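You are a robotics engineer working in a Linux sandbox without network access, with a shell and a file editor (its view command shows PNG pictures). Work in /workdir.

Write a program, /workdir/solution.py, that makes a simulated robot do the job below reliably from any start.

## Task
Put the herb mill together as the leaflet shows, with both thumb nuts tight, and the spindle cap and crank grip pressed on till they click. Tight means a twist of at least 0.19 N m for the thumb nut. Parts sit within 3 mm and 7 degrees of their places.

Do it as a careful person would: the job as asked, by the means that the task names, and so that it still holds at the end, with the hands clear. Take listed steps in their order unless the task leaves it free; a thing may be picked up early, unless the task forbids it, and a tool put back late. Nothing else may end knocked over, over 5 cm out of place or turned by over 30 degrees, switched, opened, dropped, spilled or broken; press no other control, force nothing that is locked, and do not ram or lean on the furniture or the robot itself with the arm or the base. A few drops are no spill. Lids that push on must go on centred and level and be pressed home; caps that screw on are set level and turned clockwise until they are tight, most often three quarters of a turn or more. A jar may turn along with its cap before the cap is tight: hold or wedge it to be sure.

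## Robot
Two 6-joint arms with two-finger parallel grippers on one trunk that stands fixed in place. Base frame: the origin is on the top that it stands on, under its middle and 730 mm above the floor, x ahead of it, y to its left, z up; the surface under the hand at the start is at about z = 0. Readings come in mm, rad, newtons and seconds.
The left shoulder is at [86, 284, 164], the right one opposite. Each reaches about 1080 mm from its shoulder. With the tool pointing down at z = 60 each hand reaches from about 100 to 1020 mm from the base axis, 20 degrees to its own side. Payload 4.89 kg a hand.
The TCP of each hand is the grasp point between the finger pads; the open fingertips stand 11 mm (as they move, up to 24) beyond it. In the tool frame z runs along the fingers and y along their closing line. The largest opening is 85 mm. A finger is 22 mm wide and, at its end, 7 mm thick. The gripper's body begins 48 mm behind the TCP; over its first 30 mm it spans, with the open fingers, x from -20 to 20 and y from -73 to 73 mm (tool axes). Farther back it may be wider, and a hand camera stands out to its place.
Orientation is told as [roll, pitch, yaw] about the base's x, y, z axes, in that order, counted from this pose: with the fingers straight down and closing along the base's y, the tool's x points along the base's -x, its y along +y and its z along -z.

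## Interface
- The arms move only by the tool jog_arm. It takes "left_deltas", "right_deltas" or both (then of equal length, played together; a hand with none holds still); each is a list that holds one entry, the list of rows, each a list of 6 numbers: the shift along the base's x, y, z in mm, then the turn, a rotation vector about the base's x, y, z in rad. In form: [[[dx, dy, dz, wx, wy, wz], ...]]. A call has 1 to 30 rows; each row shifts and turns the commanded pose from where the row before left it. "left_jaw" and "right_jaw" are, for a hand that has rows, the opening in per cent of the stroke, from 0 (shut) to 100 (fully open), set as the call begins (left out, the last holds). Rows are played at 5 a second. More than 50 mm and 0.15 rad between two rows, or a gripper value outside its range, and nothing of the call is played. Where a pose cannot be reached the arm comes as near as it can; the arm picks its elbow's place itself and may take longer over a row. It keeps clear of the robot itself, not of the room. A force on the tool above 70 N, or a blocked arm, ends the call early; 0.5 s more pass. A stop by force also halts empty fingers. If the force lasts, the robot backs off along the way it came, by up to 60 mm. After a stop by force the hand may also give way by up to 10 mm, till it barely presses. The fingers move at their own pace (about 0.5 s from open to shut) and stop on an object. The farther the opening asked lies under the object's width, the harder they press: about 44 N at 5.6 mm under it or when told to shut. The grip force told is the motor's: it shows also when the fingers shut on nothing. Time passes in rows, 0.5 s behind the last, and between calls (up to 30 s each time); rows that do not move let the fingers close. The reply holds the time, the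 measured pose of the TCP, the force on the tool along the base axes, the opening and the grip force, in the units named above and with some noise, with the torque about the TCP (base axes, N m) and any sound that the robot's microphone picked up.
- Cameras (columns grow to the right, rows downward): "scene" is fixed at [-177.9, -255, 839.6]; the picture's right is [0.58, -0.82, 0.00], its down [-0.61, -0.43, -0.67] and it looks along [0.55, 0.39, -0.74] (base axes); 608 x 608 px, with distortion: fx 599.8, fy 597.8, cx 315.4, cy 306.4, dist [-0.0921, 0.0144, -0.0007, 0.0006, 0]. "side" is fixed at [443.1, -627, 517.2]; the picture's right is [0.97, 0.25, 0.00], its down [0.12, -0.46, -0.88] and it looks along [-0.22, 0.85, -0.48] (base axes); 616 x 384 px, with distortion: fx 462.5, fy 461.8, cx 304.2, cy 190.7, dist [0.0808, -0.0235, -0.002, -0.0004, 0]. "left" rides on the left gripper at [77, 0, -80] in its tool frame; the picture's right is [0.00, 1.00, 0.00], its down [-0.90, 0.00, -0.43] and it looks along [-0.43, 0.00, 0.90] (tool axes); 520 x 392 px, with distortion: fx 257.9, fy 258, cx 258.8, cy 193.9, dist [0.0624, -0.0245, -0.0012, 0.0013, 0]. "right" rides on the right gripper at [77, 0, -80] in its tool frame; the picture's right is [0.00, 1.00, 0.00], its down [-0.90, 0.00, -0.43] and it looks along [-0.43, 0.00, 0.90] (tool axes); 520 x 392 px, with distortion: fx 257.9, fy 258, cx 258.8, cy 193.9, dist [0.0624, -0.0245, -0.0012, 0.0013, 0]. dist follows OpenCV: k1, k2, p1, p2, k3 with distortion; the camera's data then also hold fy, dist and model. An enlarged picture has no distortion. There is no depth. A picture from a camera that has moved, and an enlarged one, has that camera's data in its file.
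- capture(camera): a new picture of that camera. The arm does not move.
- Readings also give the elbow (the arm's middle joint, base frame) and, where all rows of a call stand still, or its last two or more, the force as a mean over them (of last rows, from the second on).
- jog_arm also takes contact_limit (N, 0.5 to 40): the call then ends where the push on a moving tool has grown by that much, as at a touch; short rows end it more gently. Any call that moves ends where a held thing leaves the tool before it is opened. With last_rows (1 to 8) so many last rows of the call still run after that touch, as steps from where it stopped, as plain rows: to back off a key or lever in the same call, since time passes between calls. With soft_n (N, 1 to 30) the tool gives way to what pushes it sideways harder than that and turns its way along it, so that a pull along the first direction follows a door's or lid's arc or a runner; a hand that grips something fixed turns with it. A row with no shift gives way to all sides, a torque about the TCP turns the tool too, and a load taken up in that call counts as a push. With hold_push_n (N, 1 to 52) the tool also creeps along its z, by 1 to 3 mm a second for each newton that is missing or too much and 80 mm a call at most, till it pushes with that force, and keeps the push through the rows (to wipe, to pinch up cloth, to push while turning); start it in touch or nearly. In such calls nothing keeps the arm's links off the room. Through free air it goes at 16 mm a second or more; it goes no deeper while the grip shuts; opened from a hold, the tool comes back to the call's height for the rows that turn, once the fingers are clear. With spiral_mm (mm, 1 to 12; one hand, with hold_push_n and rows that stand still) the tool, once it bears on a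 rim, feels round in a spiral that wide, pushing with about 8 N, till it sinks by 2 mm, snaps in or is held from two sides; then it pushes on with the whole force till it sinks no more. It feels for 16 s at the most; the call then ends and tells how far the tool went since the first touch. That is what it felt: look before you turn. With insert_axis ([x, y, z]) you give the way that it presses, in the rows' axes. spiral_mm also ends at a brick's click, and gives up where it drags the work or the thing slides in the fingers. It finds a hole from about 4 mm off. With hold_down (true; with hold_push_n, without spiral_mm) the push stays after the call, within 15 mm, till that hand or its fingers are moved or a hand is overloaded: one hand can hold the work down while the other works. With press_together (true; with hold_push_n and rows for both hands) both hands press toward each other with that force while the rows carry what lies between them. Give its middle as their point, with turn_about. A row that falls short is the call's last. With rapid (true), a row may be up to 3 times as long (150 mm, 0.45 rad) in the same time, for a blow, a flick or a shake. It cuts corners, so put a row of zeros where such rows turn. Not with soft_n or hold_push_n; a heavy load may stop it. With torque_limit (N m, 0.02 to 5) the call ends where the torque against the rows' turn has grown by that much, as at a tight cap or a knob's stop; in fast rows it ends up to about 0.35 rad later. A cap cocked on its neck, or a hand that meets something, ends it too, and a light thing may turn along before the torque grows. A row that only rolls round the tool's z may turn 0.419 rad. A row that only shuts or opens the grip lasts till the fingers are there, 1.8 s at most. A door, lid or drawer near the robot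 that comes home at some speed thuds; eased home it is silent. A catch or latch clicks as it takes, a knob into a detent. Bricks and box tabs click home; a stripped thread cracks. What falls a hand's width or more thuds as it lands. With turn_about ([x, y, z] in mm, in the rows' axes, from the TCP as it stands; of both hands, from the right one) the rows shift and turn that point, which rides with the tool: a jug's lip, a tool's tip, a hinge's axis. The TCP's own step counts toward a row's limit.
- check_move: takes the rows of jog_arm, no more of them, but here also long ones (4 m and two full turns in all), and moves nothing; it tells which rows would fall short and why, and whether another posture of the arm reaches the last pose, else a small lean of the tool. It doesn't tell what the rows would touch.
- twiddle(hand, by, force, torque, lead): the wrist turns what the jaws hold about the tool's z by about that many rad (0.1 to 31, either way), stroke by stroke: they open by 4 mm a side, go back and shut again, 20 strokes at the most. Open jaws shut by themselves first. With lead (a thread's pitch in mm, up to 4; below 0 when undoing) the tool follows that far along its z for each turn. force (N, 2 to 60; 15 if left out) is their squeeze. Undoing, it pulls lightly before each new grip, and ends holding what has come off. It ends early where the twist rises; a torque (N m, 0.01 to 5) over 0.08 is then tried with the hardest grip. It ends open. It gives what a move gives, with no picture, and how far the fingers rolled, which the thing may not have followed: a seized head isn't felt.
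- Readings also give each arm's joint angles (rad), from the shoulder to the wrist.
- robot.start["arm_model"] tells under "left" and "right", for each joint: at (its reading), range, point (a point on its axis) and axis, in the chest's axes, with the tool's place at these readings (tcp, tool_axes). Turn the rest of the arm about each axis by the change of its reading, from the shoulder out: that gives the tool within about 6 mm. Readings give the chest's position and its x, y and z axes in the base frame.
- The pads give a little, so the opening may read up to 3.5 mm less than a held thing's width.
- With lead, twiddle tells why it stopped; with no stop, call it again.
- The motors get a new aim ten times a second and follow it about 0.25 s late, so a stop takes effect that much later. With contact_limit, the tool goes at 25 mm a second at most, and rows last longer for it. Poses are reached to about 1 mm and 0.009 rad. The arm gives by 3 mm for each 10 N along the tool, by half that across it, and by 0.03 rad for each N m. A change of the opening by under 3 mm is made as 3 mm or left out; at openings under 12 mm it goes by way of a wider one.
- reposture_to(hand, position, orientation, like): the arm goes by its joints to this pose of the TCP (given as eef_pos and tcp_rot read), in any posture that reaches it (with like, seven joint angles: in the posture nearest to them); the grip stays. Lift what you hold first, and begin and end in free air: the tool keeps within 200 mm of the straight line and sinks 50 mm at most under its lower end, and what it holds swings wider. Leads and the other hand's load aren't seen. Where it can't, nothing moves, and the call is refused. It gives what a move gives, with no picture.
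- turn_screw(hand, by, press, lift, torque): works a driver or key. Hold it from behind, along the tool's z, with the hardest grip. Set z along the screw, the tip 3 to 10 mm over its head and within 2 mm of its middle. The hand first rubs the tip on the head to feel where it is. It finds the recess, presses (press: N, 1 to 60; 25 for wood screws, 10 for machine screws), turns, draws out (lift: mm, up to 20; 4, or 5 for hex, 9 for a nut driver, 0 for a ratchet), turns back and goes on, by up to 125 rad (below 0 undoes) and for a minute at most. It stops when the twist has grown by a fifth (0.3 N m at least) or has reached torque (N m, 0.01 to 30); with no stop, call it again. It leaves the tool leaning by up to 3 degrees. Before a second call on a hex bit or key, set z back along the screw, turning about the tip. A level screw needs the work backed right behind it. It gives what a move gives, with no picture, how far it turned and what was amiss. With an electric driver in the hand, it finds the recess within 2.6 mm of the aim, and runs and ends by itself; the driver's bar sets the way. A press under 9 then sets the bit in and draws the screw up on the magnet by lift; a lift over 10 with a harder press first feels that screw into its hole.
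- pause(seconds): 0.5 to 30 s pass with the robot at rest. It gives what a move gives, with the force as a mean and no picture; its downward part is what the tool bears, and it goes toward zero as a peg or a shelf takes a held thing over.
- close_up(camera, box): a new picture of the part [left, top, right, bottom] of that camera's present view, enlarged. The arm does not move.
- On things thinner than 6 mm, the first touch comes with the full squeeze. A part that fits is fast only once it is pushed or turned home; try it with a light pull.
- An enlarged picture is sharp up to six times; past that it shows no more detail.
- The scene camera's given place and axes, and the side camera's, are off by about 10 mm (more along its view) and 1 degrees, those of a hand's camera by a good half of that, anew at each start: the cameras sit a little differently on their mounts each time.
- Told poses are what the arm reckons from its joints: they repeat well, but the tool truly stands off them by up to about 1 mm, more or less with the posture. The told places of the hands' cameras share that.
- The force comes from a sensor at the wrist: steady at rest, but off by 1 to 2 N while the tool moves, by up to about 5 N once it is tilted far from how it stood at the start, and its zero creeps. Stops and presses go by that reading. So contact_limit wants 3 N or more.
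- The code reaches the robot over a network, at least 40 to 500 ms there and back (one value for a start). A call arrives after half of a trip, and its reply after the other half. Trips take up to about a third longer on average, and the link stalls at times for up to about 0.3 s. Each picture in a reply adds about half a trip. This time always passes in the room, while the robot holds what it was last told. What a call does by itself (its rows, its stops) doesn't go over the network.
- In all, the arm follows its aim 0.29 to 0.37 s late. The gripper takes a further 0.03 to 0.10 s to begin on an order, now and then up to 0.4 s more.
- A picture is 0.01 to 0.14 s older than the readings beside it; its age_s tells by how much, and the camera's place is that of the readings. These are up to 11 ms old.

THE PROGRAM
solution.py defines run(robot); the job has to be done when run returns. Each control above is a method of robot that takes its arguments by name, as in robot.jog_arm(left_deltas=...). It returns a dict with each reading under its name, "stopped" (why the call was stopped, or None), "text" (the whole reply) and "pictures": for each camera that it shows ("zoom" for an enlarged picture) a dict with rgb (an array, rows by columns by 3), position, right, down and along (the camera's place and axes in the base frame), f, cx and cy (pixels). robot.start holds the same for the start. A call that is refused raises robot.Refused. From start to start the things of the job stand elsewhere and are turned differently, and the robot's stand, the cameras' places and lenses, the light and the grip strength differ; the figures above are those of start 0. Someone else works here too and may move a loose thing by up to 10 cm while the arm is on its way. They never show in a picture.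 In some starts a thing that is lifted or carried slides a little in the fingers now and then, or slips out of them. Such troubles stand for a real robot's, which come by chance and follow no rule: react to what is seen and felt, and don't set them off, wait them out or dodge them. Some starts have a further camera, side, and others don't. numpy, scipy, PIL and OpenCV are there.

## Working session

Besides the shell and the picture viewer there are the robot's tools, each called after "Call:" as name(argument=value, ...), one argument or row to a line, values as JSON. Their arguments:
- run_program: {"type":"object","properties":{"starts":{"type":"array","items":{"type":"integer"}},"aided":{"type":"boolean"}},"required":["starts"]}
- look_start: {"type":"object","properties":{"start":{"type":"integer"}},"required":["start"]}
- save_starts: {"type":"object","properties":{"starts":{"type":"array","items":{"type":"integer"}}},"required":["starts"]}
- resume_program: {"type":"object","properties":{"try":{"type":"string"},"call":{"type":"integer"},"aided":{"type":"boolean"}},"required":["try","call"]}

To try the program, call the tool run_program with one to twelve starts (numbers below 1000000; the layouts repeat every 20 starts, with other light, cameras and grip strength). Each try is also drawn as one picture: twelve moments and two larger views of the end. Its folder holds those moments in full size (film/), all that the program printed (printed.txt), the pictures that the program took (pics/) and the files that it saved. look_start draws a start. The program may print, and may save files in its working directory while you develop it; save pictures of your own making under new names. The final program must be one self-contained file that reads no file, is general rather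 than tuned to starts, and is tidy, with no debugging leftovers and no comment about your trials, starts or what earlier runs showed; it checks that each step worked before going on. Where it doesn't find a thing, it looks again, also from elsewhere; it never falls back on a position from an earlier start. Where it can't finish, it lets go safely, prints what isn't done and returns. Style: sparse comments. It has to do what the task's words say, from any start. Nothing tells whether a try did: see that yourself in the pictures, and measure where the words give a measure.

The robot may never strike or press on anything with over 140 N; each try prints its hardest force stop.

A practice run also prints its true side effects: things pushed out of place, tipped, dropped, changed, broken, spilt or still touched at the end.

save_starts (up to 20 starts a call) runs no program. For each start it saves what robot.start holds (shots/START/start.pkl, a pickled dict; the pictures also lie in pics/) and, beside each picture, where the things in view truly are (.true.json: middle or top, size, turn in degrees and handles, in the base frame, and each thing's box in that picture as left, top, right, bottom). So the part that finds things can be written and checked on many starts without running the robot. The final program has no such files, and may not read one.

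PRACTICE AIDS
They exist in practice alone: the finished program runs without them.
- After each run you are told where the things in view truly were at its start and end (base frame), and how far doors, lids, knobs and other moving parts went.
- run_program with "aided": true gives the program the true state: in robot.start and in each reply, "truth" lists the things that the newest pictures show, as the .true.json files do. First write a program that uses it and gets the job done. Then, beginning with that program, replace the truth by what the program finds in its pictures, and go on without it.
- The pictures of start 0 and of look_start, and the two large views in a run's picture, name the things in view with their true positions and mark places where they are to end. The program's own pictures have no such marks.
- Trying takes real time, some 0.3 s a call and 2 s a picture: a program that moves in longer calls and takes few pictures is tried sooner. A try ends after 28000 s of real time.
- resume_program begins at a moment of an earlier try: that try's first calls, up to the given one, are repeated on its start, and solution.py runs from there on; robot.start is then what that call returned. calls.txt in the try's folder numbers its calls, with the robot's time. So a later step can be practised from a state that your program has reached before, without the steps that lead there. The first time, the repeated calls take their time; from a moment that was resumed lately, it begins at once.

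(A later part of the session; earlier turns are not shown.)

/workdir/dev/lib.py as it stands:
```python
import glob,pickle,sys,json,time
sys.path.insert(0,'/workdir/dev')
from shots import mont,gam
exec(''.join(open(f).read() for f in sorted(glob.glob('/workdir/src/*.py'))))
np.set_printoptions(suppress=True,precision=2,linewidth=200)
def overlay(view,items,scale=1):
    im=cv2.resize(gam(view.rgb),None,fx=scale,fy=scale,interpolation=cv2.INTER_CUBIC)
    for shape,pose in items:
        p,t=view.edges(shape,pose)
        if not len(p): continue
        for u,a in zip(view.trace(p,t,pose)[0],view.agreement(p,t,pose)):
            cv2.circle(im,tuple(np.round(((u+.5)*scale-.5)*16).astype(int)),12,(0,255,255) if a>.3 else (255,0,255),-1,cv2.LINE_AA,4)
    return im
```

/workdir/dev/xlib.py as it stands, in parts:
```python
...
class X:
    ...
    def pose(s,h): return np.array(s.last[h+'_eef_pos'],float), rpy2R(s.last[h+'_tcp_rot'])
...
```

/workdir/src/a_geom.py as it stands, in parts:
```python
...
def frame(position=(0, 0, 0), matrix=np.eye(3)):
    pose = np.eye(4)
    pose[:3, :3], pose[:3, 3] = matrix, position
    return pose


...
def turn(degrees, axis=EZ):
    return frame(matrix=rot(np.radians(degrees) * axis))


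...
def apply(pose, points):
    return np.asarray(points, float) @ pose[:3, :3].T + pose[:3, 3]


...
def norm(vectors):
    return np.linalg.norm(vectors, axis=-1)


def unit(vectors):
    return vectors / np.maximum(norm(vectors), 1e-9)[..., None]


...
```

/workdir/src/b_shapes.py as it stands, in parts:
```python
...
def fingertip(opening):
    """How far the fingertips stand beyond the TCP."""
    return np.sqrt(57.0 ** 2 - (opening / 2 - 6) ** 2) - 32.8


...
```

View /workdir/start0/pics/000_scene.png

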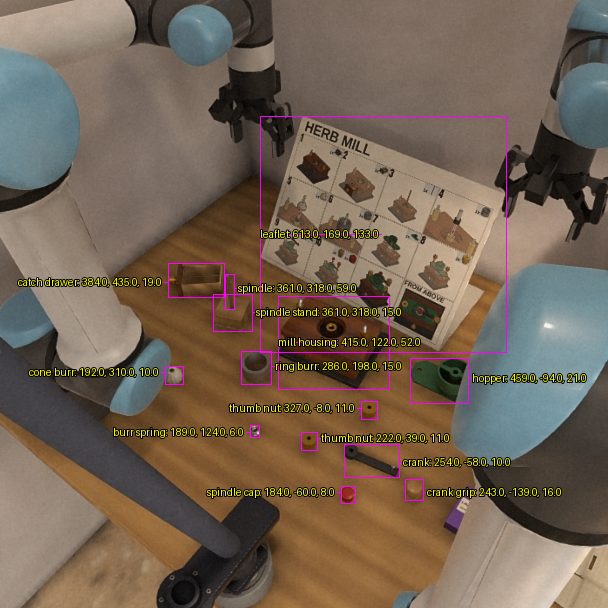

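View /workdir/start0/pics/000_side.png

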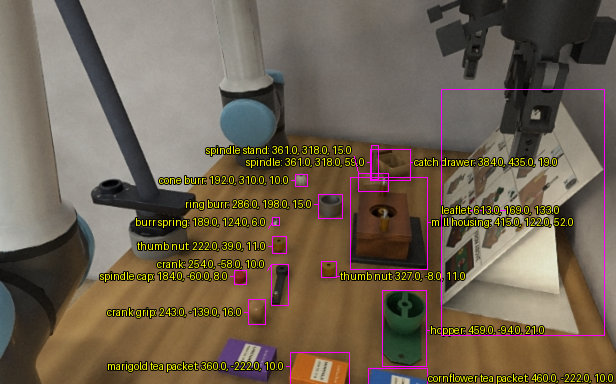

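```bash
cd /workdir; ls v; cat dev/shots.py dev/room.py; python3 - <<'E'
import json,pickle
for s in range(20):
    T={}
    import glob
    for f in glob.glob(f'shots/{s}/pics/*.true.json'):
        for o in json.load(open(f))['things']:
            T[(o['name'],tuple(o['centre']))]=o
    d=pickle.load(open(f'shots/{s}/start.pkl','rb'))
    print(s,list(d['pictures']),d['left_eef_pos'],d['right_eef_pos'])
    print('   ',' | '.join(f"{k[0].split()[-1]} {k[1][0]},{k[1][1]}"+(f",{o['yaw']}" if 'yaw' in o else '') for k,o in sorted(T.items()) if k[0] not in('mailer','spindle')))
E
```

```text
a.png
m.png
m2.png
m3.png
sheet0.png
sheet12.png
sheet18.png
sheet6.png
import pickle,sys,cv2,numpy as np
def mont(ims,n,out,labels=None,scale=1):
    ims=[cv2.resize(i,None,fx=scale,fy=scale,interpolation=cv2.INTER_AREA if scale<1 else cv2.INTER_CUBIC) if scale!=1 else i.copy() for i in ims]
    h=max(i.shape[0] for i in ims); w=max(i.shape[1] for i in ims)
    ims=[cv2.copyMakeBorder(i,0,h-i.shape[0],0,w-i.shape[1],0) for i in ims]
    if labels:
        for i,l in zip(ims,labels): cv2.putText(i,str(l),(3,14),0,0.5,(255,255,0),1)
    while len(ims)%n: ims.append(np.zeros_like(ims[0]))
    cv2.imwrite(out,np.vstack([np.hstack(ims[k:k+n]) for k in range(0,len(ims),n)])[...,::-1])
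def gam(i,g=0.7): return (255*(i/255.)**g).astype(np.uint8)
if __name__=='__main__':
    S=pickle.load(open(sys.argv[1]+'/shots.pkl','rb'))
    sel=[(i,s) for i,s in enumerate(S) if any(s['tag']==t or (t[-1]=='*' and s['tag'].startswith(t[:-1])) or t==str(i) for t in sys.argv[3:])]
    mont([gam(s['rgb']) for i,s in sel],int(sys.argv[2]),'v/m.png',[f"{i} {s['tag']} {s['cam']}" for i,s in sel])
from vis0 import *
import json
def und(p):
    K=np.array([[p['f'],0,p['cx']],[0,p.get('fy',p['f']),p['cy']],[0,0,1]])
    K2=K.copy();K2[1,1]=p['f']
    return cv2.undistort(p['rgb'],K,np.array(p['dist']),None,K2) if 'dist' in p else p['rgb']
def ortho(p,z=0,res=3,x0=-150,x1=850,y0=-500,y1=800):
    X,Y=np.meshgrid(np.arange(x1,x0,-res),np.arange(y1,y0,-res),indexing='ij')
    Q=apply(inv(told(p)),np.stack([X,Y,X*0+z],-1).reshape(-1,3));u=pix(p,Q);u[Q[:,2]<0]=-9
    u=u.reshape(*X.shape,2).astype(np.float32)
    im=cv2.remap(und(p),u[...,0],u[...,1],cv2.INTER_LINEAR)
    for x in (0,700,750): cv2.line(im,(0,(x1-x)//res),(999,(x1-x)//res),(0,255,255),1)
    for y in (0,550,600,650,700): cv2.line(im,((y1-y)//res,0),((y1-y)//res,999),(0,255,255),1)
    return im
if __name__=='__main__':
    ims=[];lab=[]
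    for s in range(20):
        d=pickle.load(open(f'shots/{s}/start.pkl','rb'))
        a=ortho(d['pictures']['scene']);b=ortho(d['pictures']['left']);m=b.sum(2)>0;m[:,200:]=False;m[150:]=False
        a[m]=b[m];ims.append(gam(a)[:,:300]);lab.append(s)
        print(s,d['arm_model']['left']['point'][0],d['arm_model']['right']['point'][0],end=' ')
    mont(ims,7,'v/m.png',lab)
0 ['scene', 'right', 'left', 'side'] [526.9, 372.4, 277.2] [546.3, -130.0, 326.6]
    spring 189.0,124.0,-82.0 | drawer 384.0,435.0,-140.0 | burr 192.0,310.0,-35.0 | packet 460.0,-222.0,-90.0 | crank 254.0,-58.0,-81.0 | grip 243.0,-139.0,57.0 | hopper 459.0,-94.0,-87.0 | leaflet 613.0,169.0,-91.0 | packet 360.0,-222.0,-90.0 | housing 415.0,122.0,97.0 | burr 286.0,198.0,-81.0 | cap 184.0,-60.0,179.0 | stand 361.0,318.0,-70.0 | nut 222.0,39.0,-29.0 | nut 327.0,-8.0,119.0
1 ['scene', 'right', 'left', 'side'] [449.2, 336.0, 347.0] [535.8, -166.8, 297.1]
    spring 199.0,95.0,28.0 | drawer 363.0,389.0,-97.0 | burr 484.0,371.0,135.0 | packet 460.0,-272.0,-90.0 | crank 189.0,19.0,101.0 | grip 566.0,-166.0,-122.0 | hopper 342.0,-85.0,145.0 | leaflet 625.0,81.0,-92.0 | packet 360.0,-272.0,-90.0 | housing 403.0,105.0,-153.0 | burr 148.0,287.0,-17.0 | cap 483.0,-103.0,54.0 | stand 427.0,273.0,-111.0 | nut 133.0,15.0,131.0 | nut 361.0,-190.0,9.0
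2 ['scene', 'right', 'left', 'side'] [443.8, 342.8, 271.4] [556.2, -78.8, 323.5]
    spring 479.0,423.0,-150.0 | drawer 311.0,356.0,-116.0 | burr 294.0,-55.0,125.0 | packet 460.0,-272.0,-90.0 | crank 154.0,-112.0,85.0 | grip 458.0,38.0,-54.0 | hopper 443.0,-77.0,92.0 | leaflet 628.0,100.0,-90.0 | packet 360.0,-272.0,-90.0 | housing 274.0,108.0,27.0 | burr 386.0,257.0,75.0 | cap 103.0,-31.0,-46.0 | stand 428.0,149.0,-101.0 | nut 312.0,245.0,164.0 | nut 378.0,-96.0,-107.0
3 ['scene', 'right', 'left', 'side'] [412.8, 379.8, 330.8] [560.8, -8.6, 322.0]
    spring 134.0,64.0,173.0 | drawer 218.0,417.0,-151.0 | burr 54.0,283.0,-97.0 | crank 271.0,-71.0,64.0 | grip 131.0,-117.0,121.0 | hopper 352.0,-139.0,-86.0 | leaflet 534.0,115.0,-90.0 | housing 223.0,192.0,-113.0 | burr 371.0,322.0,95.0 | cap 252.0,-146.0,-156.0 | stand 375.0,211.0,-59.0 | nut 78.0,82.0,19.0 | nut 201.0,7.0,23.0
4 ['scene', 'right', 'left', 'side'] [445.3, 598.9, 291.4] [560.2, -29.7, 272.0]
    spring 275.0,370.0,-177.0 | drawer 194.0,344.0,171.0 | burr 199.0,536.0,-130.0 | packet 410.0,-122.0,-90.0 | crank 31.0,114.0,31.0 | grip 76.0,192.0,-105.0 | hopper 370.0,-7.0,-96.0 | leaflet 577.0,288.0,-88.0 | packet 310.0,-122.0,-90.0 | housing 370.0,254.0,90.0 | burr 452.0,550.0,-79.0 | cap 320.0,138.0,-114.0 | stand 376.0,433.0,-110.0 | nut 235.0,217.0,178.0 | nut 480.0,14.0,-175.0
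5 ['scene', 'right', 'left', 'side'] [412.9, 380.5, 304.2] [387.9, -20.0, 368.0]
    spring 344.0,233.0,-52.0 | drawer 142.0,242.0,-144.0 | burr 190.0,99.0,39.0 | packet 460.0,-272.0,-90.0 | crank 204.0,-63.0,-41.0 | grip 226.0,43.0,-145.0 | hopper 411.0,-81.0,91.0 | leaflet 623.0,39.0,-88.0 | packet 360.0,-272.0,-90.0 | housing 378.0,100.0,-90.0 | burr 368.0,294.0,40.0 | cap 303.0,-27.0,68.0 | stand 453.0,248.0,-82.0 | nut 229.0,185.0,87.0 | nut 331.0,-209.0,149.0
6 ['scene', 'right', 'left', 'side'] [465.1, 313.3, 357.9] [553.1, -93.1, 262.2]
    spring 233.0,117.0,-133.0 | drawer 387.0,441.0,18.0 | burr 236.0,213.0,178.0 | packet 460.0,-222.0,-90.0 | crank 132.0,-25.0,-116.0 | grip 501.0,-159.0,109.0 | hopper 409.0,-2.0,-88.0 | leaflet 619.0,168.0,-87.0 | packet 360.0,-222.0,-90.0 | housing 343.0,179.0,-94.0 | burr 130.0,154.0,84.0 | cap 255.0,14.0,52.0 | stand 364.0,327.0,-62.0 | nut 204.0,-3.0,-53.0 | nut 463.0,187.0,20.0
7 ['scene', 'right', 'left', 'side'] [460.1, 320.2, 353.2] [622.4, -129.9, 271.5]
    spring 281.0,371.0,118.0 | drawer 174.0,140.0,-30.0 | burr 92.0,281.0,-80.0 | packet 460.0,-272.0,-90.0 | crank 266.0,-85.0,55.0 | grip 341.0,-139.0,83.0 | hopper 440.0,-139.0,76.0 | leaflet 631.0,146.0,-90.0 | packet 360.0,-272.0,-90.0 | housing 340.0,86.0,-97.0 | burr 401.0,421.0,-35.0 | cap 169.0,-24.0,33.0 | stand 435.0,302.0,-89.0 | nut 259.0,-174.0,51.0 | nut 351.0,-87.0,-117.0
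8 ['scene', 'right', 'left', 'side'] [648.5, 348.5, 316.1] [531.7, -177.9, 310.7]
    spring 338.0,270.0,172.0 | drawer 251.0,283.0,86.0 | burr 244.0,-15.0,118.0 | packet 460.0,-272.0,-90.0 | crank 168.0,111.0,111.0 | grip 276.0,-132.0,81.0 | wing 497.0,-437.0 | hopper 566.0,-193.0,-178.0 | leaflet 615.0,121.0,-95.0 | packet 360.0,-272.0,-90.0 | housing 399.0,31.0,-87.0 | burr 505.0,387.0,-178.0 | cap 166.0,-41.0,33.0 | nut 258.0,50.0,-168.0 | nut 443.0,-110.0,15.0
9 ['scene', 'right', 'left', 'side'] [541.6, 279.3, 333.3] [577.7, -245.8, 321.0]
    spring 180.0,221.0,178.0 | drawer 212.0,394.0,-45.0 | burr 251.0,191.0,-168.0 | packet 460.0,-272.0,-90.0 | crank 154.0,-155.0,-160.0 | grip 238.0,59.0,-17.0 | hopper 567.0,-183.0,-14.0 | leaflet 633.0,120.0,-90.0 | leaflet 680.0,-540.0,-90.0 | housing 413.0,74.0,157.0 | burr 500.0,427.0,-87.0 | cap 380.0,-60.0,-149.0 | stand 359.0,292.0,-125.0 | nut 295.0,-196.0,13.0 | nut 371.0,-121.0,66.0
10 ['scene', 'right', 'left', 'side'] [602.8, 268.3, 269.3] [520.6, -208.9, 366.1]
    spring 252.0,142.0,-131.0 | drawer 436.0,427.0,-107.0 | burr 190.0,286.0,-23.0 | packet 460.0,-272.0,-90.0 | crank 298.0,-144.0,91.0 | grip 195.0,-4.0,139.0 | hopper 418.0,-115.0,91.0 | leaflet 630.0,46.0,-89.0 | packet 360.0,-272.0,-90.0 | housing 362.0,98.0,82.0 | burr 371.0,332.0,-55.0 | cap 506.0,-200.0,-157.0 | stand 403.0,243.0,-68.0 | nut 208.0,203.0,-121.0 | nut 237.0,-177.0,-121.0
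11 ['scene', 'right', 'left', 'side'] [556.6, 276.7, 277.0] [653.1, -282.0, 276.7]
    spring 155.0,222.0,-103.0 | drawer 193.0,387.0,-92.0 | burr 228.0,-48.0,125.0 | packet 460.0,-272.0,-90.0 | crank 179.0,70.0,-174.0 | grip 94.0,-53.0,128.0 | hopper 373.0,-174.0,22.0 | leaflet 610.0,98.0,-89.0 | leaflet 681.0,-540.0,-90.0 | housing 350.0,109.0,-16.0 | burr 371.0,401.0,-153.0 | cap 337.0,-22.0,115.0 | stand 411.0,244.0,-80.0 | nut 389.0,-35.0,150.0 | nut 475.0,-44.0,87.0
12 ['scene', 'right', 'left', 'side'] [580.6, 342.0, 306.6] [555.4, -80.7, 299.8]
    spring 489.0,434.0,35.0 | drawer 189.0,320.0,-158.0 | burr 458.0,144.0,-89.0 | packet 460.0,-272.0,-90.0 | crank 272.0,-122.0,162.0 | grip 199.0,-36.0,64.0 | hopper 478.0,-31.0,-97.0 | leaflet 635.0,79.0,-90.0 | packet 360.0,-272.0,-90.0 | housing 333.0,85.0,-74.0 | burr 117.0,147.0,92.0 | cap 175.0,47.0,19.0 | stand 473.0,260.0,-119.0 | nut 160.0,-149.0,114.0 | nut 392.0,-177.0,53.0
13 ['scene', 'right', 'left', 'side'] [570.2, 279.9, 289.2] [528.3, -187.4, 354.6]
    spring 318.0,-26.0,132.0 | drawer 186.0,268.0,94.0 | burr 285.0,457.0,-45.0 | packet 460.0,-272.0,-90.0 | crank 407.0,77.0,-135.0 | grip 458.0,-27.0,-130.0 | hopper 478.0,-152.0,-92.0 | leaflet 631.0,109.0,-90.0 | packet 360.0,-272.0,-90.0 | housing 142.0,128.0,167.0 | burr 212.0,425.0,138.0 | cap 233.0,-172.0,3.0 | stand 381.0,314.0,-71.0 | nut 385.0,-138.0,74.0 | nut 404.0,-12.0,-16.0
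14 ['scene', 'right', 'left', 'side'] [477.4, 294.8, 344.7] [534.4, -170.2, 339.8]
    spring 228.0,230.0,126.0 | drawer 523.0,421.0,50.0 | burr 136.0,187.0,-163.0 | packet 460.0,-272.0,-90.0 | crank 117.0,-6.0,132.0 | grip 219.0,-71.0,158.0 | hopper 394.0,-114.0,79.0 | leaflet 629.0,100.0,-90.0 | packet 360.0,-272.0,-90.0 | housing 374.0,90.0,34.0 | burr 322.0,345.0,-21.0 | cap 218.0,129.0,-89.0 | stand 412.0,307.0,-74.0 | nut 157.0,-137.0,33.0 | nut 227.0,-140.0,-45.0
15 ['scene', 'right', 'left', 'side'] [497.1, 260.4, 343.3] [513.6, -224.4, 334.0]
    spring 361.0,128.0,55.0 | drawer 334.0,326.0,-166.0 | burr 640.0,316.0,171.0 | packet 460.0,-272.0,-90.0 | crank 172.0,-21.0,58.0 | grip 178.0,-166.0,-17.0 | hopper 439.0,-155.0,-70.0 | leaflet 632.0,-36.0,-91.0 | packet 360.0,-272.0,-90.0 | housing 389.0,19.0,-175.0 | burr 216.0,267.0,-130.0 | cap 246.0,87.0,105.0 | stand 533.0,251.0,-75.0 | nut 96.0,-122.0,123.0 | nut 239.0,-14.0,-57.0
16 ['scene', 'right', 'left', 'side'] [485.9, 279.5, 347.2] [576.9, -163.2, 341.1]
    spring 178.0,45.0,-15.0 | drawer 236.0,187.0,-138.0 | burr 376.0,381.0,-162.0 | packet 460.0,-222.0,-90.0 | crank 100.0,61.0,118.0 | grip 395.0,-117.0,121.0 | hopper 379.0,10.0,-19.0 | leaflet 625.0,50.0,-89.0 | packet 360.0,-222.0,-90.0 | housing 386.0,161.0,-90.0 | burr 304.0,379.0,-53.0 | cap 168.0,-133.0,12.0 | stand 410.0,289.0,-77.0 | nut 153.0,-22.0,-44.0 | nut 209.0,-25.0,112.0
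17 ['scene', 'right', 'left', 'side'] [388.6, 404.9, 324.9] [469.0, 72.1, 269.3]
    spring 289.0,365.0,-23.0 | drawer 353.0,513.0,84.0 | burr 84.0,245.0,-98.0 | packet 410.0,-222.0,-90.0 | crank 134.0,54.0,-57.0 | grip 166.0,-44.0,-94.0 | hopper 367.0,-84.0,-155.0 | leaflet 572.0,155.0,-89.0 | packet 310.0,-222.0,-90.0 | housing 314.0,170.0,-92.0 | burr 468.0,419.0,101.0 | cap 260.0,-51.0,-74.0 | stand 405.0,310.0,-91.0 | nut 196.0,237.0,-18.0 | nut 212.0,8.0,-172.0
18 ['scene', 'right', 'left', 'side'] [409.0, 459.0, 352.1] [474.8, 11.4, 287.1]
    spring 452.0,523.0,-65.0 | drawer 280.0,432.0,-89.0 | burr 310.0,562.0,158.0 | packet 460.0,-172.0,-90.0 | crank 310.0,70.0,-140.0 | grip 408.0,62.0,-34.0 | hopper 156.0,21.0,-31.0 | leaflet 633.0,201.0,-91.0 | packet 360.0,-172.0,-90.0 | housing 191.0,237.0,20.0 | burr 369.0,226.0,108.0 | cap 439.0,189.0,113.0 | stand 416.0,350.0,-74.0 | nut 179.0,117.0,-177.0 | nut 413.0,14.0,-95.0
19 ['scene', 'right', 'left', 'side'] [444.2, 470.7, 307.5] [557.4, -62.1, 340.4]
    spring 237.0,53.0,55.0 | drawer 303.0,347.0,88.0 | burr 302.0,551.0,-84.0 | packet 460.0,-172.0,-90.0 | crank 297.0,-14.0,145.0 | grip 436.0,-37.0,70.0 | hopper 423.0,136.0,-76.0 | leaflet 634.0,235.0,-90.0 | packet 360.0,-172.0,-90.0 | housing 241.0,189.0,-37.0 | burr 353.0,450.0,34.0 | cap 506.0,0.0,-14.0 | stand 463.0,376.0,-98.0 | nut 103.0,72.0,-86.0 | nut 316.0,-105.0,71.0
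```

```bash
cd /workdir; python3 - <<'E'
import pickle,json
d=pickle.load(open('shots/0/start.pkl','rb'))
print(json.dumps(d['arm_model'])[:2500]); print([k for k in d]); print(d['text'][:1500] if 'text' in d else '')
E
grep -n -i -B1 -A1 "stop\|block" runs/003_start2/printed.txt runs/004_start2/printed.txt | cut -c1-330 | head -40
```

```text
{"left": {"at": [-0.18692, -0.08517, 0.0, 1.83085, 1.74603, 1.57307, -0.18675], "range": [[-2.96706, 2.96706], [-1.65806, 1.95477], [0.0, 0.0], [0.03491, 2.86234], [-1.15192, 4.76475], [-2.96706, 2.96706], [-3.05433, 3.05433]], "point": [[60.0, 420.0, 0.0], [85.6, 284.4, 0.0], [85.6, 284.4, 0.0], [25.8, 406.4, 423.5], [405.1, 478.1, 355.2], [428.7, 353.3, 355.2], [526.9, 372.2, 255.3]], "axis": [[0.0, 0.0, -1.0], [-0.1858, 0.9826, 0.0], [0.0, 0.0, 0.0], [-0.1858, 0.9826, 0.0], [0.1858, -0.9826, 0.0], [0.9826, 0.1858, 0.0003], [0.0002, -0.0024, 1.0]], "slides": [false, false, false, false, false, false, false], "tcp": [526.9, 372.5, 113.2], "tool_axes": [[-1.0, -0.0001, 0.0002], [-0.0001, 1.0, 0.0024], [-0.0002, 0.0024, -1.0]]}, "right": {"at": [0.29897, 0.13788, 0.0, 1.47445, 1.61234, 1.57097, 0.30089], "range": [[-2.96706, 2.96706], [-1.65806, 1.95477], [0.0, 0.0], [0.03491, 2.86234], [-1.15192, 4.76475], [-2.96706, 2.96706], [-3.05433, 3.05433]], "point": [[60.0, -420.0, 0.0], [19.4, -288.1, 0.0], [19.4, -288.1, 0.0], [113.8, -396.1, 421.0], [488.1, -280.8, 404.7], [450.7, -159.4, 404.7], [546.2, -130.0, 304.7]], "axis": [[0.0, 0.0, 1.0], [-0.2945, 0.9557, 0.0], [0.0, 0.0, 0.0], [-0.2945, 0.9557, 0.0], [0.2945, -0.9557, 0.0], [-0.9557, -0.2945, 0.0], [0.0001, -0.0002, -1.0]], "slides": [false, false, false, false, false, false, false], "tcp": [546.2, -130.0, 162.7], "tool_axes": [[-1.0, 0.0019, -0.0001], [0.0019, 1.0, -0.0002],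 [0.0001, -0.0002, -1.0]]}}
['stopped', 'text', 'clock', 'left_eef_pos', 'left_tcp_rot', 'left_ft_force', 'left_moment', 'left_gripper_width', 'left_grip_force', 'left_joint angles', 'left_elbow', 'right_eef_pos', 'right_tcp_rot', 'right_ft_force', 'right_moment', 'right_gripper_width', 'right_grip_force', 'right_joint angles', 'right_elbow', 'chest position', 'chest axes', 'pictures', 'arm_model']
clock: 0.0
left_eef_pos: [526.9, 372.4, 277.2]
left_tcp_rot: [0.002, 0.0, 0.0]
left_ft_force: [0.0, 0.0, 0.0]
left_moment: [0.0, 0.0, 0.0]
left_gripper_width: 85.2
left_grip_force: 0.1
left_joint angles: [-0.187, -0.086, 0.0, 1.831, 1.745, 1.573, -0.187]
left_elbow: [26.2, 406.0, 586.8]
right_eef_pos: [546.3, -130.0, 326.6]
right_tcp_rot: [0.0, 0.0, -0.002]
right_ft_force: [0.0, 0.0, 0.0]
right_moment: [0.0, 0.0, 0.0]
right_gripper_width: 85.2
right_grip_force: 0.0
right_joint angles: [0.298, 0.138, 0.0, 1.475, 1.613, 1.571, 0.3]
right_elbow: [114.0, -396.0, 584.9]
chest position: [0.1, 0.1, 163.9]
chest axes: [[1.0, 0.0, 0.0], [0.0, 1.0, 0.0], [0.0, 0.0, 1.0]]
runs/003_start2/printed.txt-20-mv t 20.9 [233.5, 466.0, 299.5] [-0.005, -0.007, 0.0] F [0.1, 0.0, 0.3] M [0.02, 0.02, 0.0] w 0.0 21.0  left hand out of reach, approached as far as the arm can: row 6 (row 6: the arm would meet the robot's body; short by 5.0 mm and 0.0 rad)
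runs/003_start2/printed.txt:21:STOP stopped in row 3 (left hand): the arm was blocked; the commanded pose is now the measured one
runs/003_start2/printed.txt:22:mv t 22.1 [288.6, 474.3, 301.3] [0.003, 0.004, 0.0] F [-0.3, -0.1, 0.0] M [0.0, -0.06, 0.01] w 0.0 20.6 stopped in row 3 (left hand): the arm was blocked; the commanded pose is now the measured one the left forearm leant on something, up to 48 N | hardest press of base, trunk or arm so far: 32 N | 
runs/003_start2/printed.txt:23:STOP stopped in row 2 (left hand): the arm was blocked (forearm on something outside); the commanded pose is now the measured one
runs/003_start2/printed.txt:24:mv t 23.9 [289.8, 461.6, 293.2] [0.005, 0.002, 0.0] F [-0.3, 0.3, -0.1] M [-0.05, -0.04, -0.01] w 0.0 21.0 stopped in row 2 (left hand): the arm was blocked (forearm on something outside); the commanded pose is now the measured one the left forearm leant on something, up to 35 N | hardest press of 
runs/003_start2/printed.txt:25:touch t 28.6 [289.9, 461.8, 253.8] [0.003, 0.002, 0.0] F [0.1, 0.0, 0.3] M [-0.02, 0.0, 0.03] w 0.0 21.0  hardest press of base, trunk or arm so far: 35 N | stops so far: 2
runs/003_start2/printed.txt-26-clock: 28.6
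--
runs/003_start2/printed.txt-46-hardest press of base, trunk or arm so far: 35 N
runs/003_start2/printed.txt:47:stops so far: 2
runs/003_start2/printed.txt:48:zero t 29.9 [289.9, 461.7, 253.8] [0.003, 0.002, 0.0] F [0.1, 0.2, 0.4] M [-0.03, 0.01, 0.03] w 0.0 21.2  hardest press of base, trunk or arm so far: 35 N | stops so far: 2
runs/003_start2/printed.txt:49:zero t 31.2 [289.9, 461.7, 253.8] [0.003, 0.002, 0.0] F [0.1, 0.2, 0.5] M [-0.05, 0.02, 0.02] w 0.0 20.9  hardest press of base, trunk or arm so far: 35 N | stops so far: 2
runs/003_start2/printed.txt:50:push t 32.5 [290.1, 461.8, 252.9] [0.003, 0.002, 0.0] F [-0.1, 0.1, 0.7] M [0.0, -0.02, 0.02] w 0.0 20.4  hardest press of base, trunk or arm so far: 35 N | stops so far: 2
runs/003_start2/printed.txt:51:push t 33.8 [289.9, 461.8, 251.7] [0.003, 0.002, 0.0] F [0.0, 0.3, 0.6] M [-0.05, -0.02, 0.02] w 0.0 21.0  hardest press of base, trunk or arm so far: 35 N | stops so far: 2
runs/003_start2/printed.txt:52:push t 35.1 [289.8, 461.8, 250.6] [0.003, 0.002, 0.0] F [0.0, 0.5, 0.6] M [-0.07, -0.02, 0.03] w 0.0 20.4  hardest press of base, trunk or arm so far: 35 N | stops so far: 2
runs/003_start2/printed.txt:53:push t 36.4 [290.1, 461.9, 249.6] [0.003, 0.002, 0.0] F [-0.1, 0.7, 0.5] M [-0.09, -0.02, 0.01] w 0.0 20.8  hardest press of base, trunk or arm so far: 35 N | stops so far: 2
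runs/003_start2/printed.txt:54:zero t 37.7 [290.1, 461.9, 249.6] [0.003, 0.002, 0.0] F [0.0, 0.5, 0.5] M [-0.06, 0.0, 0.02] w 0.0 21.1  hardest press of base, trunk or arm so far: 35 N | stops so far: 2
runs/003_start2/printed.txt:55:zero t 39.0 [290.1, 461.9, 249.6] [0.003, 0.002, 0.0] F [0.1, 0.7, 0.4] M [-0.11, 0.0, 0.02] w 0.0 20.9  hardest press of base, trunk or arm so far: 35 N | stops so far: 2
runs/003_start2/printed.txt:56:up t 39.9 [289.9, 461.8, 269.3] [0.005, 0.0, 0.0] F [-0.2, 0.5, -0.3] M [-0.08, -0.02, 0.0] w 0.0 21.3  hardest press of base, trunk or arm so far: 35 N | stops so far: 2
runs/003_start2/printed.txt:57:touch t 45.6 [289.9, 461.5, 244.1] [0.004, 0.002, 0.0] F [0.1, 0.5, 0.2] M [-0.08, 0.0, 0.02] w 0.0 20.8  hardest press of base, trunk or arm so far: 35 N | stops so far: 2
runs/003_start2/printed.txt:58:up t 46.5 [289.8, 461.6, 264.8] [0.005, 0.0, 0.0] F [0.1, 0.4, -0.1] M [-0.07, 0.01, -0.01] w 85.2 0.0  hardest press of base, trunk or arm so far: 35 N | stops so far: 2
runs/003_start2/printed.txt:59:up t 47.8 [289.8, 461.6, 264.6] [0.004, 0.002, 0.0] F [0.1, 0.3, -0.2] M [-0.04, 0.01, -0.01] w 85.2 0.1  hardest press of base, trunk or arm so far: 35 N | stops so far: 2
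runs/003_start2/printed.txt:60:touch t 53.5 [290.1, 461.9, 214.5] [0.004, 0.002, 0.0] F [0.0, 0.2, 0.6] M [-0.03, 0.01, 0.0] w 85.2 0.0  hardest press of base, trunk or arm so far: 35 N | stops so far: 2
runs/003_start2/printed.txt:61:up t 55.9 [290.2, 461.6, 234.4] [0.004, 0.002, 0.0] F [-0.6, 0.3, -0.4] M [-0.06, -0.08, -0.02] w 60.3 0.1  hardest press of base, trunk or arm so far: 35 N | stops so far: 2
runs/003_start2/printed.txt:62:touch t 61.6 [289.9, 461.7, 209.6] [0.004, 0.002, 0.0] F [-0.5, 0.4, 0.9] M [-0.06, -0.08, 0.03] w 60.0 0.0  hardest press of base, trunk or arm so far: 35 N | stops so far: 2
runs/003_start2/printed.txt:63:up t 64.0 [290.1, 461.7, 229.4] [0.005, 0.0, 0.0] F [0.0, 0.1, 0.2] M [-0.03, 0.0, -0.01] w 40.5 0.0  hardest press of base, trunk or arm so far: 35 N | stops so far: 2
runs/003_start2/printed.txt:64:touch t 69.8 [290.1, 461.4, 204.9] [0.005, 0.0, 0.0] F [-0.4, 0.6, 0.8] M [-0.08, -0.05, 0.01] w 40.5 0.1  hardest press of base, trunk or arm so far: 35 N | stops so far: 2
runs/003_start2/printed.txt:65:up t 72.2 [289.9, 461.4, 224.4] [0.005, 0.0, 0.0] F [-0.4, 0.2, 0.0] M [-0.01, -0.04, -0.01] w 20.4 0.1  hardest press of base, trunk or arm so far: 35 N | stops so far: 2
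runs/003_start2/printed.txt:66:touch t 77.9 [289.5, 461.4, 199.6] [0.005, 0.0, 0.0] F [0.2, -0.1, 0.8] M [0.01, 0.02, 0.01] w 20.4 0.1  hardest press of base, trunk or arm so far: 35 N | stops so far: 2
runs/003_start2/printed.txt:67:up t 79.2 [289.5, 461.3, 319.3] [0.008, 0.0, 0.0] F [-0.2, 0.5, 0.4] M [-0.06, -0.02, 0.0] w 20.4 0.1  hardest press of base, trunk or arm so far: 35 N | stops so far: 2
runs/003_start2/printed.txt:68:{'stopped': None, 'text': "left hand would fall short: row 1 (row 1: the arm would meet the robot's body; short by 258.0 mm and 0.0 rad; another posture of the arm reaches the last pose)", 'left hand would fall short': "row 1 (row 1: the arm would meet the robot's body; short by 258.0 mm and 0.0 ra
--
runs/004_start2/printed.txt-32-H t 128.9 [300.9, 120.2, 245.3] [0.001, 0.435, 0.0] F [-0.4, 0.8, 0.2] M [-0.08, -0.06, 0.06] w 85.2 0.0  
runs/004_start2/printed.txt:33:STOP stopped in row 10 (left hand): the arm was blocked (forearm on something outside); the commanded pose is now the measured one
runs/004_start2/printed.txt:34:H t 131.7 [254.8, 156.3, 237.4] [-0.033, 0.07, -0.908] F [0.2, -0.4, 1.4] M [0.02, -0.02, -0.03] w 85.2 0.0 stopped in row 10 (left hand): the arm was blocked (forearm on something outside); the commanded pose is now the measured one the left forearm leant on something, up to 232 N | hardest press 
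runs/004_start2/printed.txt:35:H t 134.8 [292.5, 161.5, 241.5] [0.0, -0.004, -2.096] F [-0.5, 0.1, 0.5] M [-0.02, -0.07, -0.01] w 85.2 0.2  the left forearm leant on something, up to 58 N | hardest press of base, trunk or arm so far: 212 N | stops so far: 1
runs/004_start2/printed.txt:36:H t 137.0 [312.6, 137.0, 241.8] [-0.002, 0.0, -2.791] F [-0.8, 0.6, 0.2] M [-0.1, -0.1, -0.01] w 85.2 0.1  hardest press of base, trunk or arm so far: 212 N | stops so far: 1
runs/004_start2/printed.txt:37:H t 140.8 [216.8, 221.0, 221.2] [0.001, -0.346, -1.099] F [-0.4, -0.5, 0.1] M [0.05, -0.06, 0.03] w 85.2 0.0  hardest press of base, trunk or arm so far: 212 N | stops so far: 1
runs/004_start2/printed.txt:38:catch drawer t 144.0 [344.4, 357.0, 163.6] [-0.002, 0.436, -0.004] F [-0.7, 0.7, -0.2] M [-0.07, -0.09, 0.06] w 85.2 0.0  hardest press of base, trunk or arm so far: 212 N | stops so far: 1
runs/004_start2/printed.txt:39:catch drawer t 148.2 [296.4, 324.8, 163.8] [0.002, 0.44, -2.023] F [0.2, 0.8, 0.9] M [-0.14, 0.05, -0.04] w 85.2 0.1  hardest press of base, trunk or arm so far: 212 N | stops so far: 1
```

```bash
cd /workdir; cat > src/d_room.py <<'E'
# ---------------------------------------------------------------- the room and what the arms must avoid

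LEAFLET_LEAN, LEAFLET_HALF, LEAFLET_TOP = np.radians(59.0), 211.0, 266.0
UPPER_ARM, FOREARM, WRIST_OFFSET, WRIST_LINK, TOOL_LENGTH = 425.0, 392.0, 134.0, 100.0, 242.0


class Thing:
    def __init__(self, kind, pose, shape=None):
        self.kind, self.pose, self.shape = kind, pose, shape or SHAPES[kind]
        self.fitted = False

    def gaps(self, points):
        blocks = np.array(self.shape.blocks)
        out = np.abs(apply(inv(self.pose), points)[:, None] - blocks[:, :3]) - blocks[:, 3:6]
        aside = norm(np.maximum(out[..., :2], 0)) + np.minimum(out[..., :2].max(-1), 0) - blocks[:, 6]
        both = np.stack([aside, out[..., 2]], -1)
        return (norm(np.maximum(both, 0)) + np.minimum(both.max(-1), 0)).min(1)


def string(start, end, radius, count):
    """Spheres in a row; start and end may be stacks of points."""
    share = np.linspace(0, 1, count)[:, None]
    centres = np.asarray(start, float)[..., None, :] * (1 - share) + np.asarray(end, float)[..., None, :] * share
    return np.concatenate([centres, np.full((*centres.shape[:-1], 1), radius)], -1)


def gaps_between(balls, others):
    apart = np.sum(balls[..., :3] ** 2, -1)[..., None] + np.sum(others[..., :3] ** 2, -1)[..., None, :]
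    apart -= 2 * balls[..., :3] @ others[..., :3].swapaxes(-1, -2)
    return (np.sqrt(np.maximum(apart, 0)) - balls[..., 3:] - others[..., None, :, 3]).min((-1, -2))


def placed(poses, balls):
    centres = balls[:, :3] @ poses[..., :3, :3].swapaxes(-1, -2) + poses[..., None, :3, 3]
    return np.concatenate([centres, np.broadcast_to(balls[:, 3:], (*centres.shape[:-1], 1))], -1)


def hand_balls(opening):
    tip, face = fingertip(opening), opening / 2
    balls = [(0, 0, -100, 41), (0, 0, -130, 42), (79, 0, -88, 23), (52, 0, -104, 20), (-44, 0, -94, 23),
             (-44, 0, -118, 23)]
    for side in (-1, 1):
        for x in (-1, 1):
            balls += [(6 * x, side * (face + 3.3), tip - 5.5, 5), (6 * x, side * (face + 4), tip - 15, 6),
                      (5 * x, side * (face + 6), tip - 27, 8), (11 * x, side * (face + 9), tip - 45, 9),
                      (11 * x, side * (face / 2 + 11), tip / 2 - 61, 9)]
        knuckle, elbow = np.array([0, side * (face + 24), tip - 50]), np.array([0, side * 59, -66 - face / 2])
        balls += [(*knuckle, 11), (*(knuckle + elbow) / 2, 12), (*elbow, 13), (0, side * 30, -82, 20)]
    return np.array(balls, float)


TRUNK = np.r_[string((0, 0, 10), (0, 0, 70), 52, 3), string((-90, 0, 100), (48, 0, 100), 33, 7),
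              string((-10, 0, 110), (-270, 0, 850), 30, 28)]


class Room:
    def __init__(self):
        self.left_wall, self.far_wall, self.leaflet, self.things = 540.0, 640.0, None, []

    def fixed_gaps(self, balls):
        """Distances of spheres from the walls, the leaflet and the trunk, least for each pose."""
        centres, radii = balls[..., :3], balls[..., 3]
        gaps = np.minimum(self.left_wall - centres[..., 1], self.far_wall - centres[..., 0])
        if self.leaflet is None:
            card = np.maximum(400 - centres[..., 0], centres[..., 2] - LEAFLET_TOP)
        else:
            x, y, z = np.moveaxis(apply(inv(self.leaflet), centres), -1, 0)
            face = np.maximum(z * np.cos(LEAFLET_LEAN) - x * np.sin(LEAFLET_LEAN), z - LEAFLET_TOP)
            beside = np.abs(y) - LEAFLET_HALF
            card = np.where((face > 0) & (beside > 0), np.hypot(face, beside), np.maximum(face, beside))
        return np.minimum((np.minimum(gaps, card) - radii).min(-1), gaps_between(balls, TRUNK))

    def thing_gaps(self, balls, skip=()):
        gaps = np.full(balls.shape[:-1], 100.0)
        low = balls[..., 2] - balls[..., 3] < 230
        for thing in self.things:
            near = low & (norm(balls[..., :2] - thing.pose[:2, 3]) < 160 + balls[..., 3])
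            if thing not in skip and near.any():
                gaps[near] = np.minimum(gaps[near], thing.gaps(balls[near][:, :3]) - balls[near][:, 3])
        return gaps.min(-1)


class Arm:
    """Closed-form kinematics; the left arm is worked as the mirror image of the right one."""

    def __init__(self, shoulder):
        self.shoulder = np.array(shoulder, float)
        self.mirror = np.array([1, -np.sign(shoulder[1]), 1])

    def solve(self, poses):
        """For a stack of tool poses: link spheres, slack to the limits (mm), and the unwrapped yaw."""
        tool_x, tool_z = poses[:, :3, 0] * self.mirror, poses[:, :3, 2] * self.mirror
        wrist = (poses[:, :3, 3] - self.shoulder) * self.mirror - TOOL_LENGTH * tool_z
        radius = np.maximum(norm(wrist[:, :2]), WRIST_OFFSET)
        swing = np.arctan2(wrist[:, 1], wrist[:, 0]) - np.arcsin(WRIST_OFFSET / radius)
        out = np.c_[np.cos(swing), np.sin(swing), 0 * swing]
        side = np.cross(EZ, out)
        link = unit(np.cross(tool_z, side))
        knee = wrist - WRIST_LINK * link - WRIST_OFFSET * side
        ahead, span = np.sum(knee * out, 1), norm(knee)
        lean = np.arctan2(ahead, knee[:, 2]) - np.arccos(
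            np.clip((UPPER_ARM ** 2 + span ** 2 - FOREARM ** 2) / (2 * UPPER_ARM * span), -1, 1))
        elbow = UPPER_ARM * (np.sin(lean)[:, None] * out + np.cos(lean)[:, None] * EZ)
        roll = np.arctan2(np.sum(np.cross(tool_x, link) * tool_z, 1), -np.sum(tool_x * link, 1))
        origin = 0 * wrist
        links = np.concatenate([
            string(origin - 130 * EZ, origin, 66, 4), string(60 * side, 150 * side, 66, 3),
            string(138 * side + 0.15 * elbow, 138 * side + elbow, 52, 9),
            string(elbow + 150 * side, elbow + 10 * side, 64, 4),
            string(elbow + 7 * side, knee + 7 * side, 44, 10), string(knee - 18 * side, knee + 134 * side, 50, 4),
            string(wrist - 120 * link, wrist, 46, 3), string(wrist - 25 * tool_z, wrist + 75 * tool_z, 48, 3)], 1)
        slack = np.min([radius - 165, 805 - span, span - 150, 500 * (2.95 - np.abs(roll)), 500 * (lean + 1.5),
                        gaps_between(links[:, -6:], links[:, :14]) + 8], 0)
        links[..., :3] = links[..., :3] * self.mirror + self.shoulder
        return links, slack, np.degrees(swing - roll) * self.mirror[1]


def tool_pose(position, yaw, pitch=0.0):
    """Fingers down; a positive pitch leans the hand away from its camera's side."""
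    return frame(position) @ turn(yaw) @ turn(pitch, EY) @ frame(matrix=DOWN)


E
cat > dev/t2.py <<'E'
from lib import *
for s in range(20):
    d=pickle.load(open(f'shots/{s}/start.pkl','rb'))
    for h in('left','right'):
        A=Arm(np.add(d['arm_model'][h]['point'][0],d['chest position']))
        P=frame(d[h+'_eef_pos'],Rotation.from_euler('xyz',d[h+'_tcp_rot']).as_matrix()@DOWN)
        L,sl,y=A.solve(P[None]); q=d[h+'_joint angles']
        print(s,h,L[0,20,:3]-d[h+'_elbow'],sl,y,np.degrees(q[0]-q[6])*A.mirror[1],L[0,:,1].max()+50)
E
python3 dev/t2.py | head -12; python3 - <<'E'
import pickle
S=pickle.load(open('/workdir/runs/004_start2/shots.pkl','rb'))
print([(i,s['tag']) for i,s in enumerate(S)])
E
```

```text
0 left [-0.45  0.49  0.55] [269.] [-0.] -0.0 552.7108134757302
0 right [-0.22 -0.05 -0.02] [199.8] [-0.11] -0.11459155902616475 -80.0
1 left [-0.3  -0.2  -0.38] [232.71] [0.] -0.0 523.6845574754028
1 right [ 0.06  0.35 -0.25] [241.02] [-0.11] -0.11459155902616475 -116.96633163939151
2 left [ 0.02  0.19 -0.01] [226.88] [-0.11] -0.11459155902616475 528.0971674911113
2 right [ 0.13 -0.25  0.25] [173.57] [0.] 0.0 -28.96699997216666
3 left [ 0.31  0.34 -0.47] [189.98] [-0.] -0.0 549.1280249082852
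3 right [-0.02 -0.06 -0.54] [137.72] [-0.11] -0.11459155902616475 41.39999999999998
4 left [0.14 0.4  0.1 ] [260.3] [0.] -0.0 691.1680127468242
4 right [0.34 0.42 0.21] [178.35] [-0.11] 0.0 19.96600089066601
5 left [-0.43  0.34  0.01] [189.47] [-0.11] -0.05729577951308237 549.7917447154362
5 right [ 0.31  0.2  -0.07] [206.5] [0.] 0.11459155902616475 30.0
[(0, 'fing85'), (1, 'fing85z'), (2, 'fing50'), (3, 'fing50z'), (4, 'fing20'), (5, 'fing20z'), (6, 'fing0'), (7, 'fing0z'), (8, 'fing85'), (9, 'fing85z'), (10, 'fingL'), (11, 'fingR'), (12, 'housing'), (13, 'housingz'), (14, 'housing'), (15, 'housingz'), (16, 'housing'), (17, 'housingz'), (18, 'housing'), (19, 'housingz'), (20, 'housing'), (21, 'housingz'), (22, 'housing'), (23, 'housingz'), (24, 'housing'), (25, 'housingz'), (26, 'housing'), (27, 'housingz'), (28, 'housing'), (29, 'housingz'), (30, 'housing'), (31, 'housingz'), (32, 'housing'), (33, 'housingz'), (34, 'hopper'), (35, 'hopper'), (36, 'hopper'), (37, 'hopper'), (38, 'thumb nut2'), (39, 'thumb nut2'), (40, 'thumb nut2'), (41, 'thumb nut2'), (42, 'cone burr'), (43, 'cone burr'), (44, 'cone burr'), (45, 'cone burr'), (46, 'crank grip'), (47, 'crank grip'), (48, 'crank grip'), (49, 'crank grip'), (50, 'crank'), (51, 'crank'), (52, 'crank'), (53, 'crank'), (54, 'fing85'), (55, 'fing85z'), (56, 'fing0'), (57, 'fing0z'), (58, 'fing85'), (59, 'fing85z'), (60, 'housing'), (61, 'housing'), (62, 'housing'), (63, 'housing'), (64, 'housing'), (65, 'catch drawer'), (66, 'catch drawer'), (67, 'catch drawer'), (68, 'catch drawer'), (69, 'catch drawer'), (70, 'ring burr'), (71, 'ring burr'), (72, 'ring burr'), (73, 'ring burr'), (74, 'ring burr'), (75, 'spindle'), (76, 'spindletop'), (77, 'spindle'), (78, 'spindletop'), (79, 'spindle'), (80, 'spindletop'), (81, 'spindle'),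 (82, 'spindletop'), (83, 'spindle'), (84, 'spindletop'), (85, 'burr spring'), (86, 'burr spring'), (87, 'burr spring'), (88, 'burr spring')]
```

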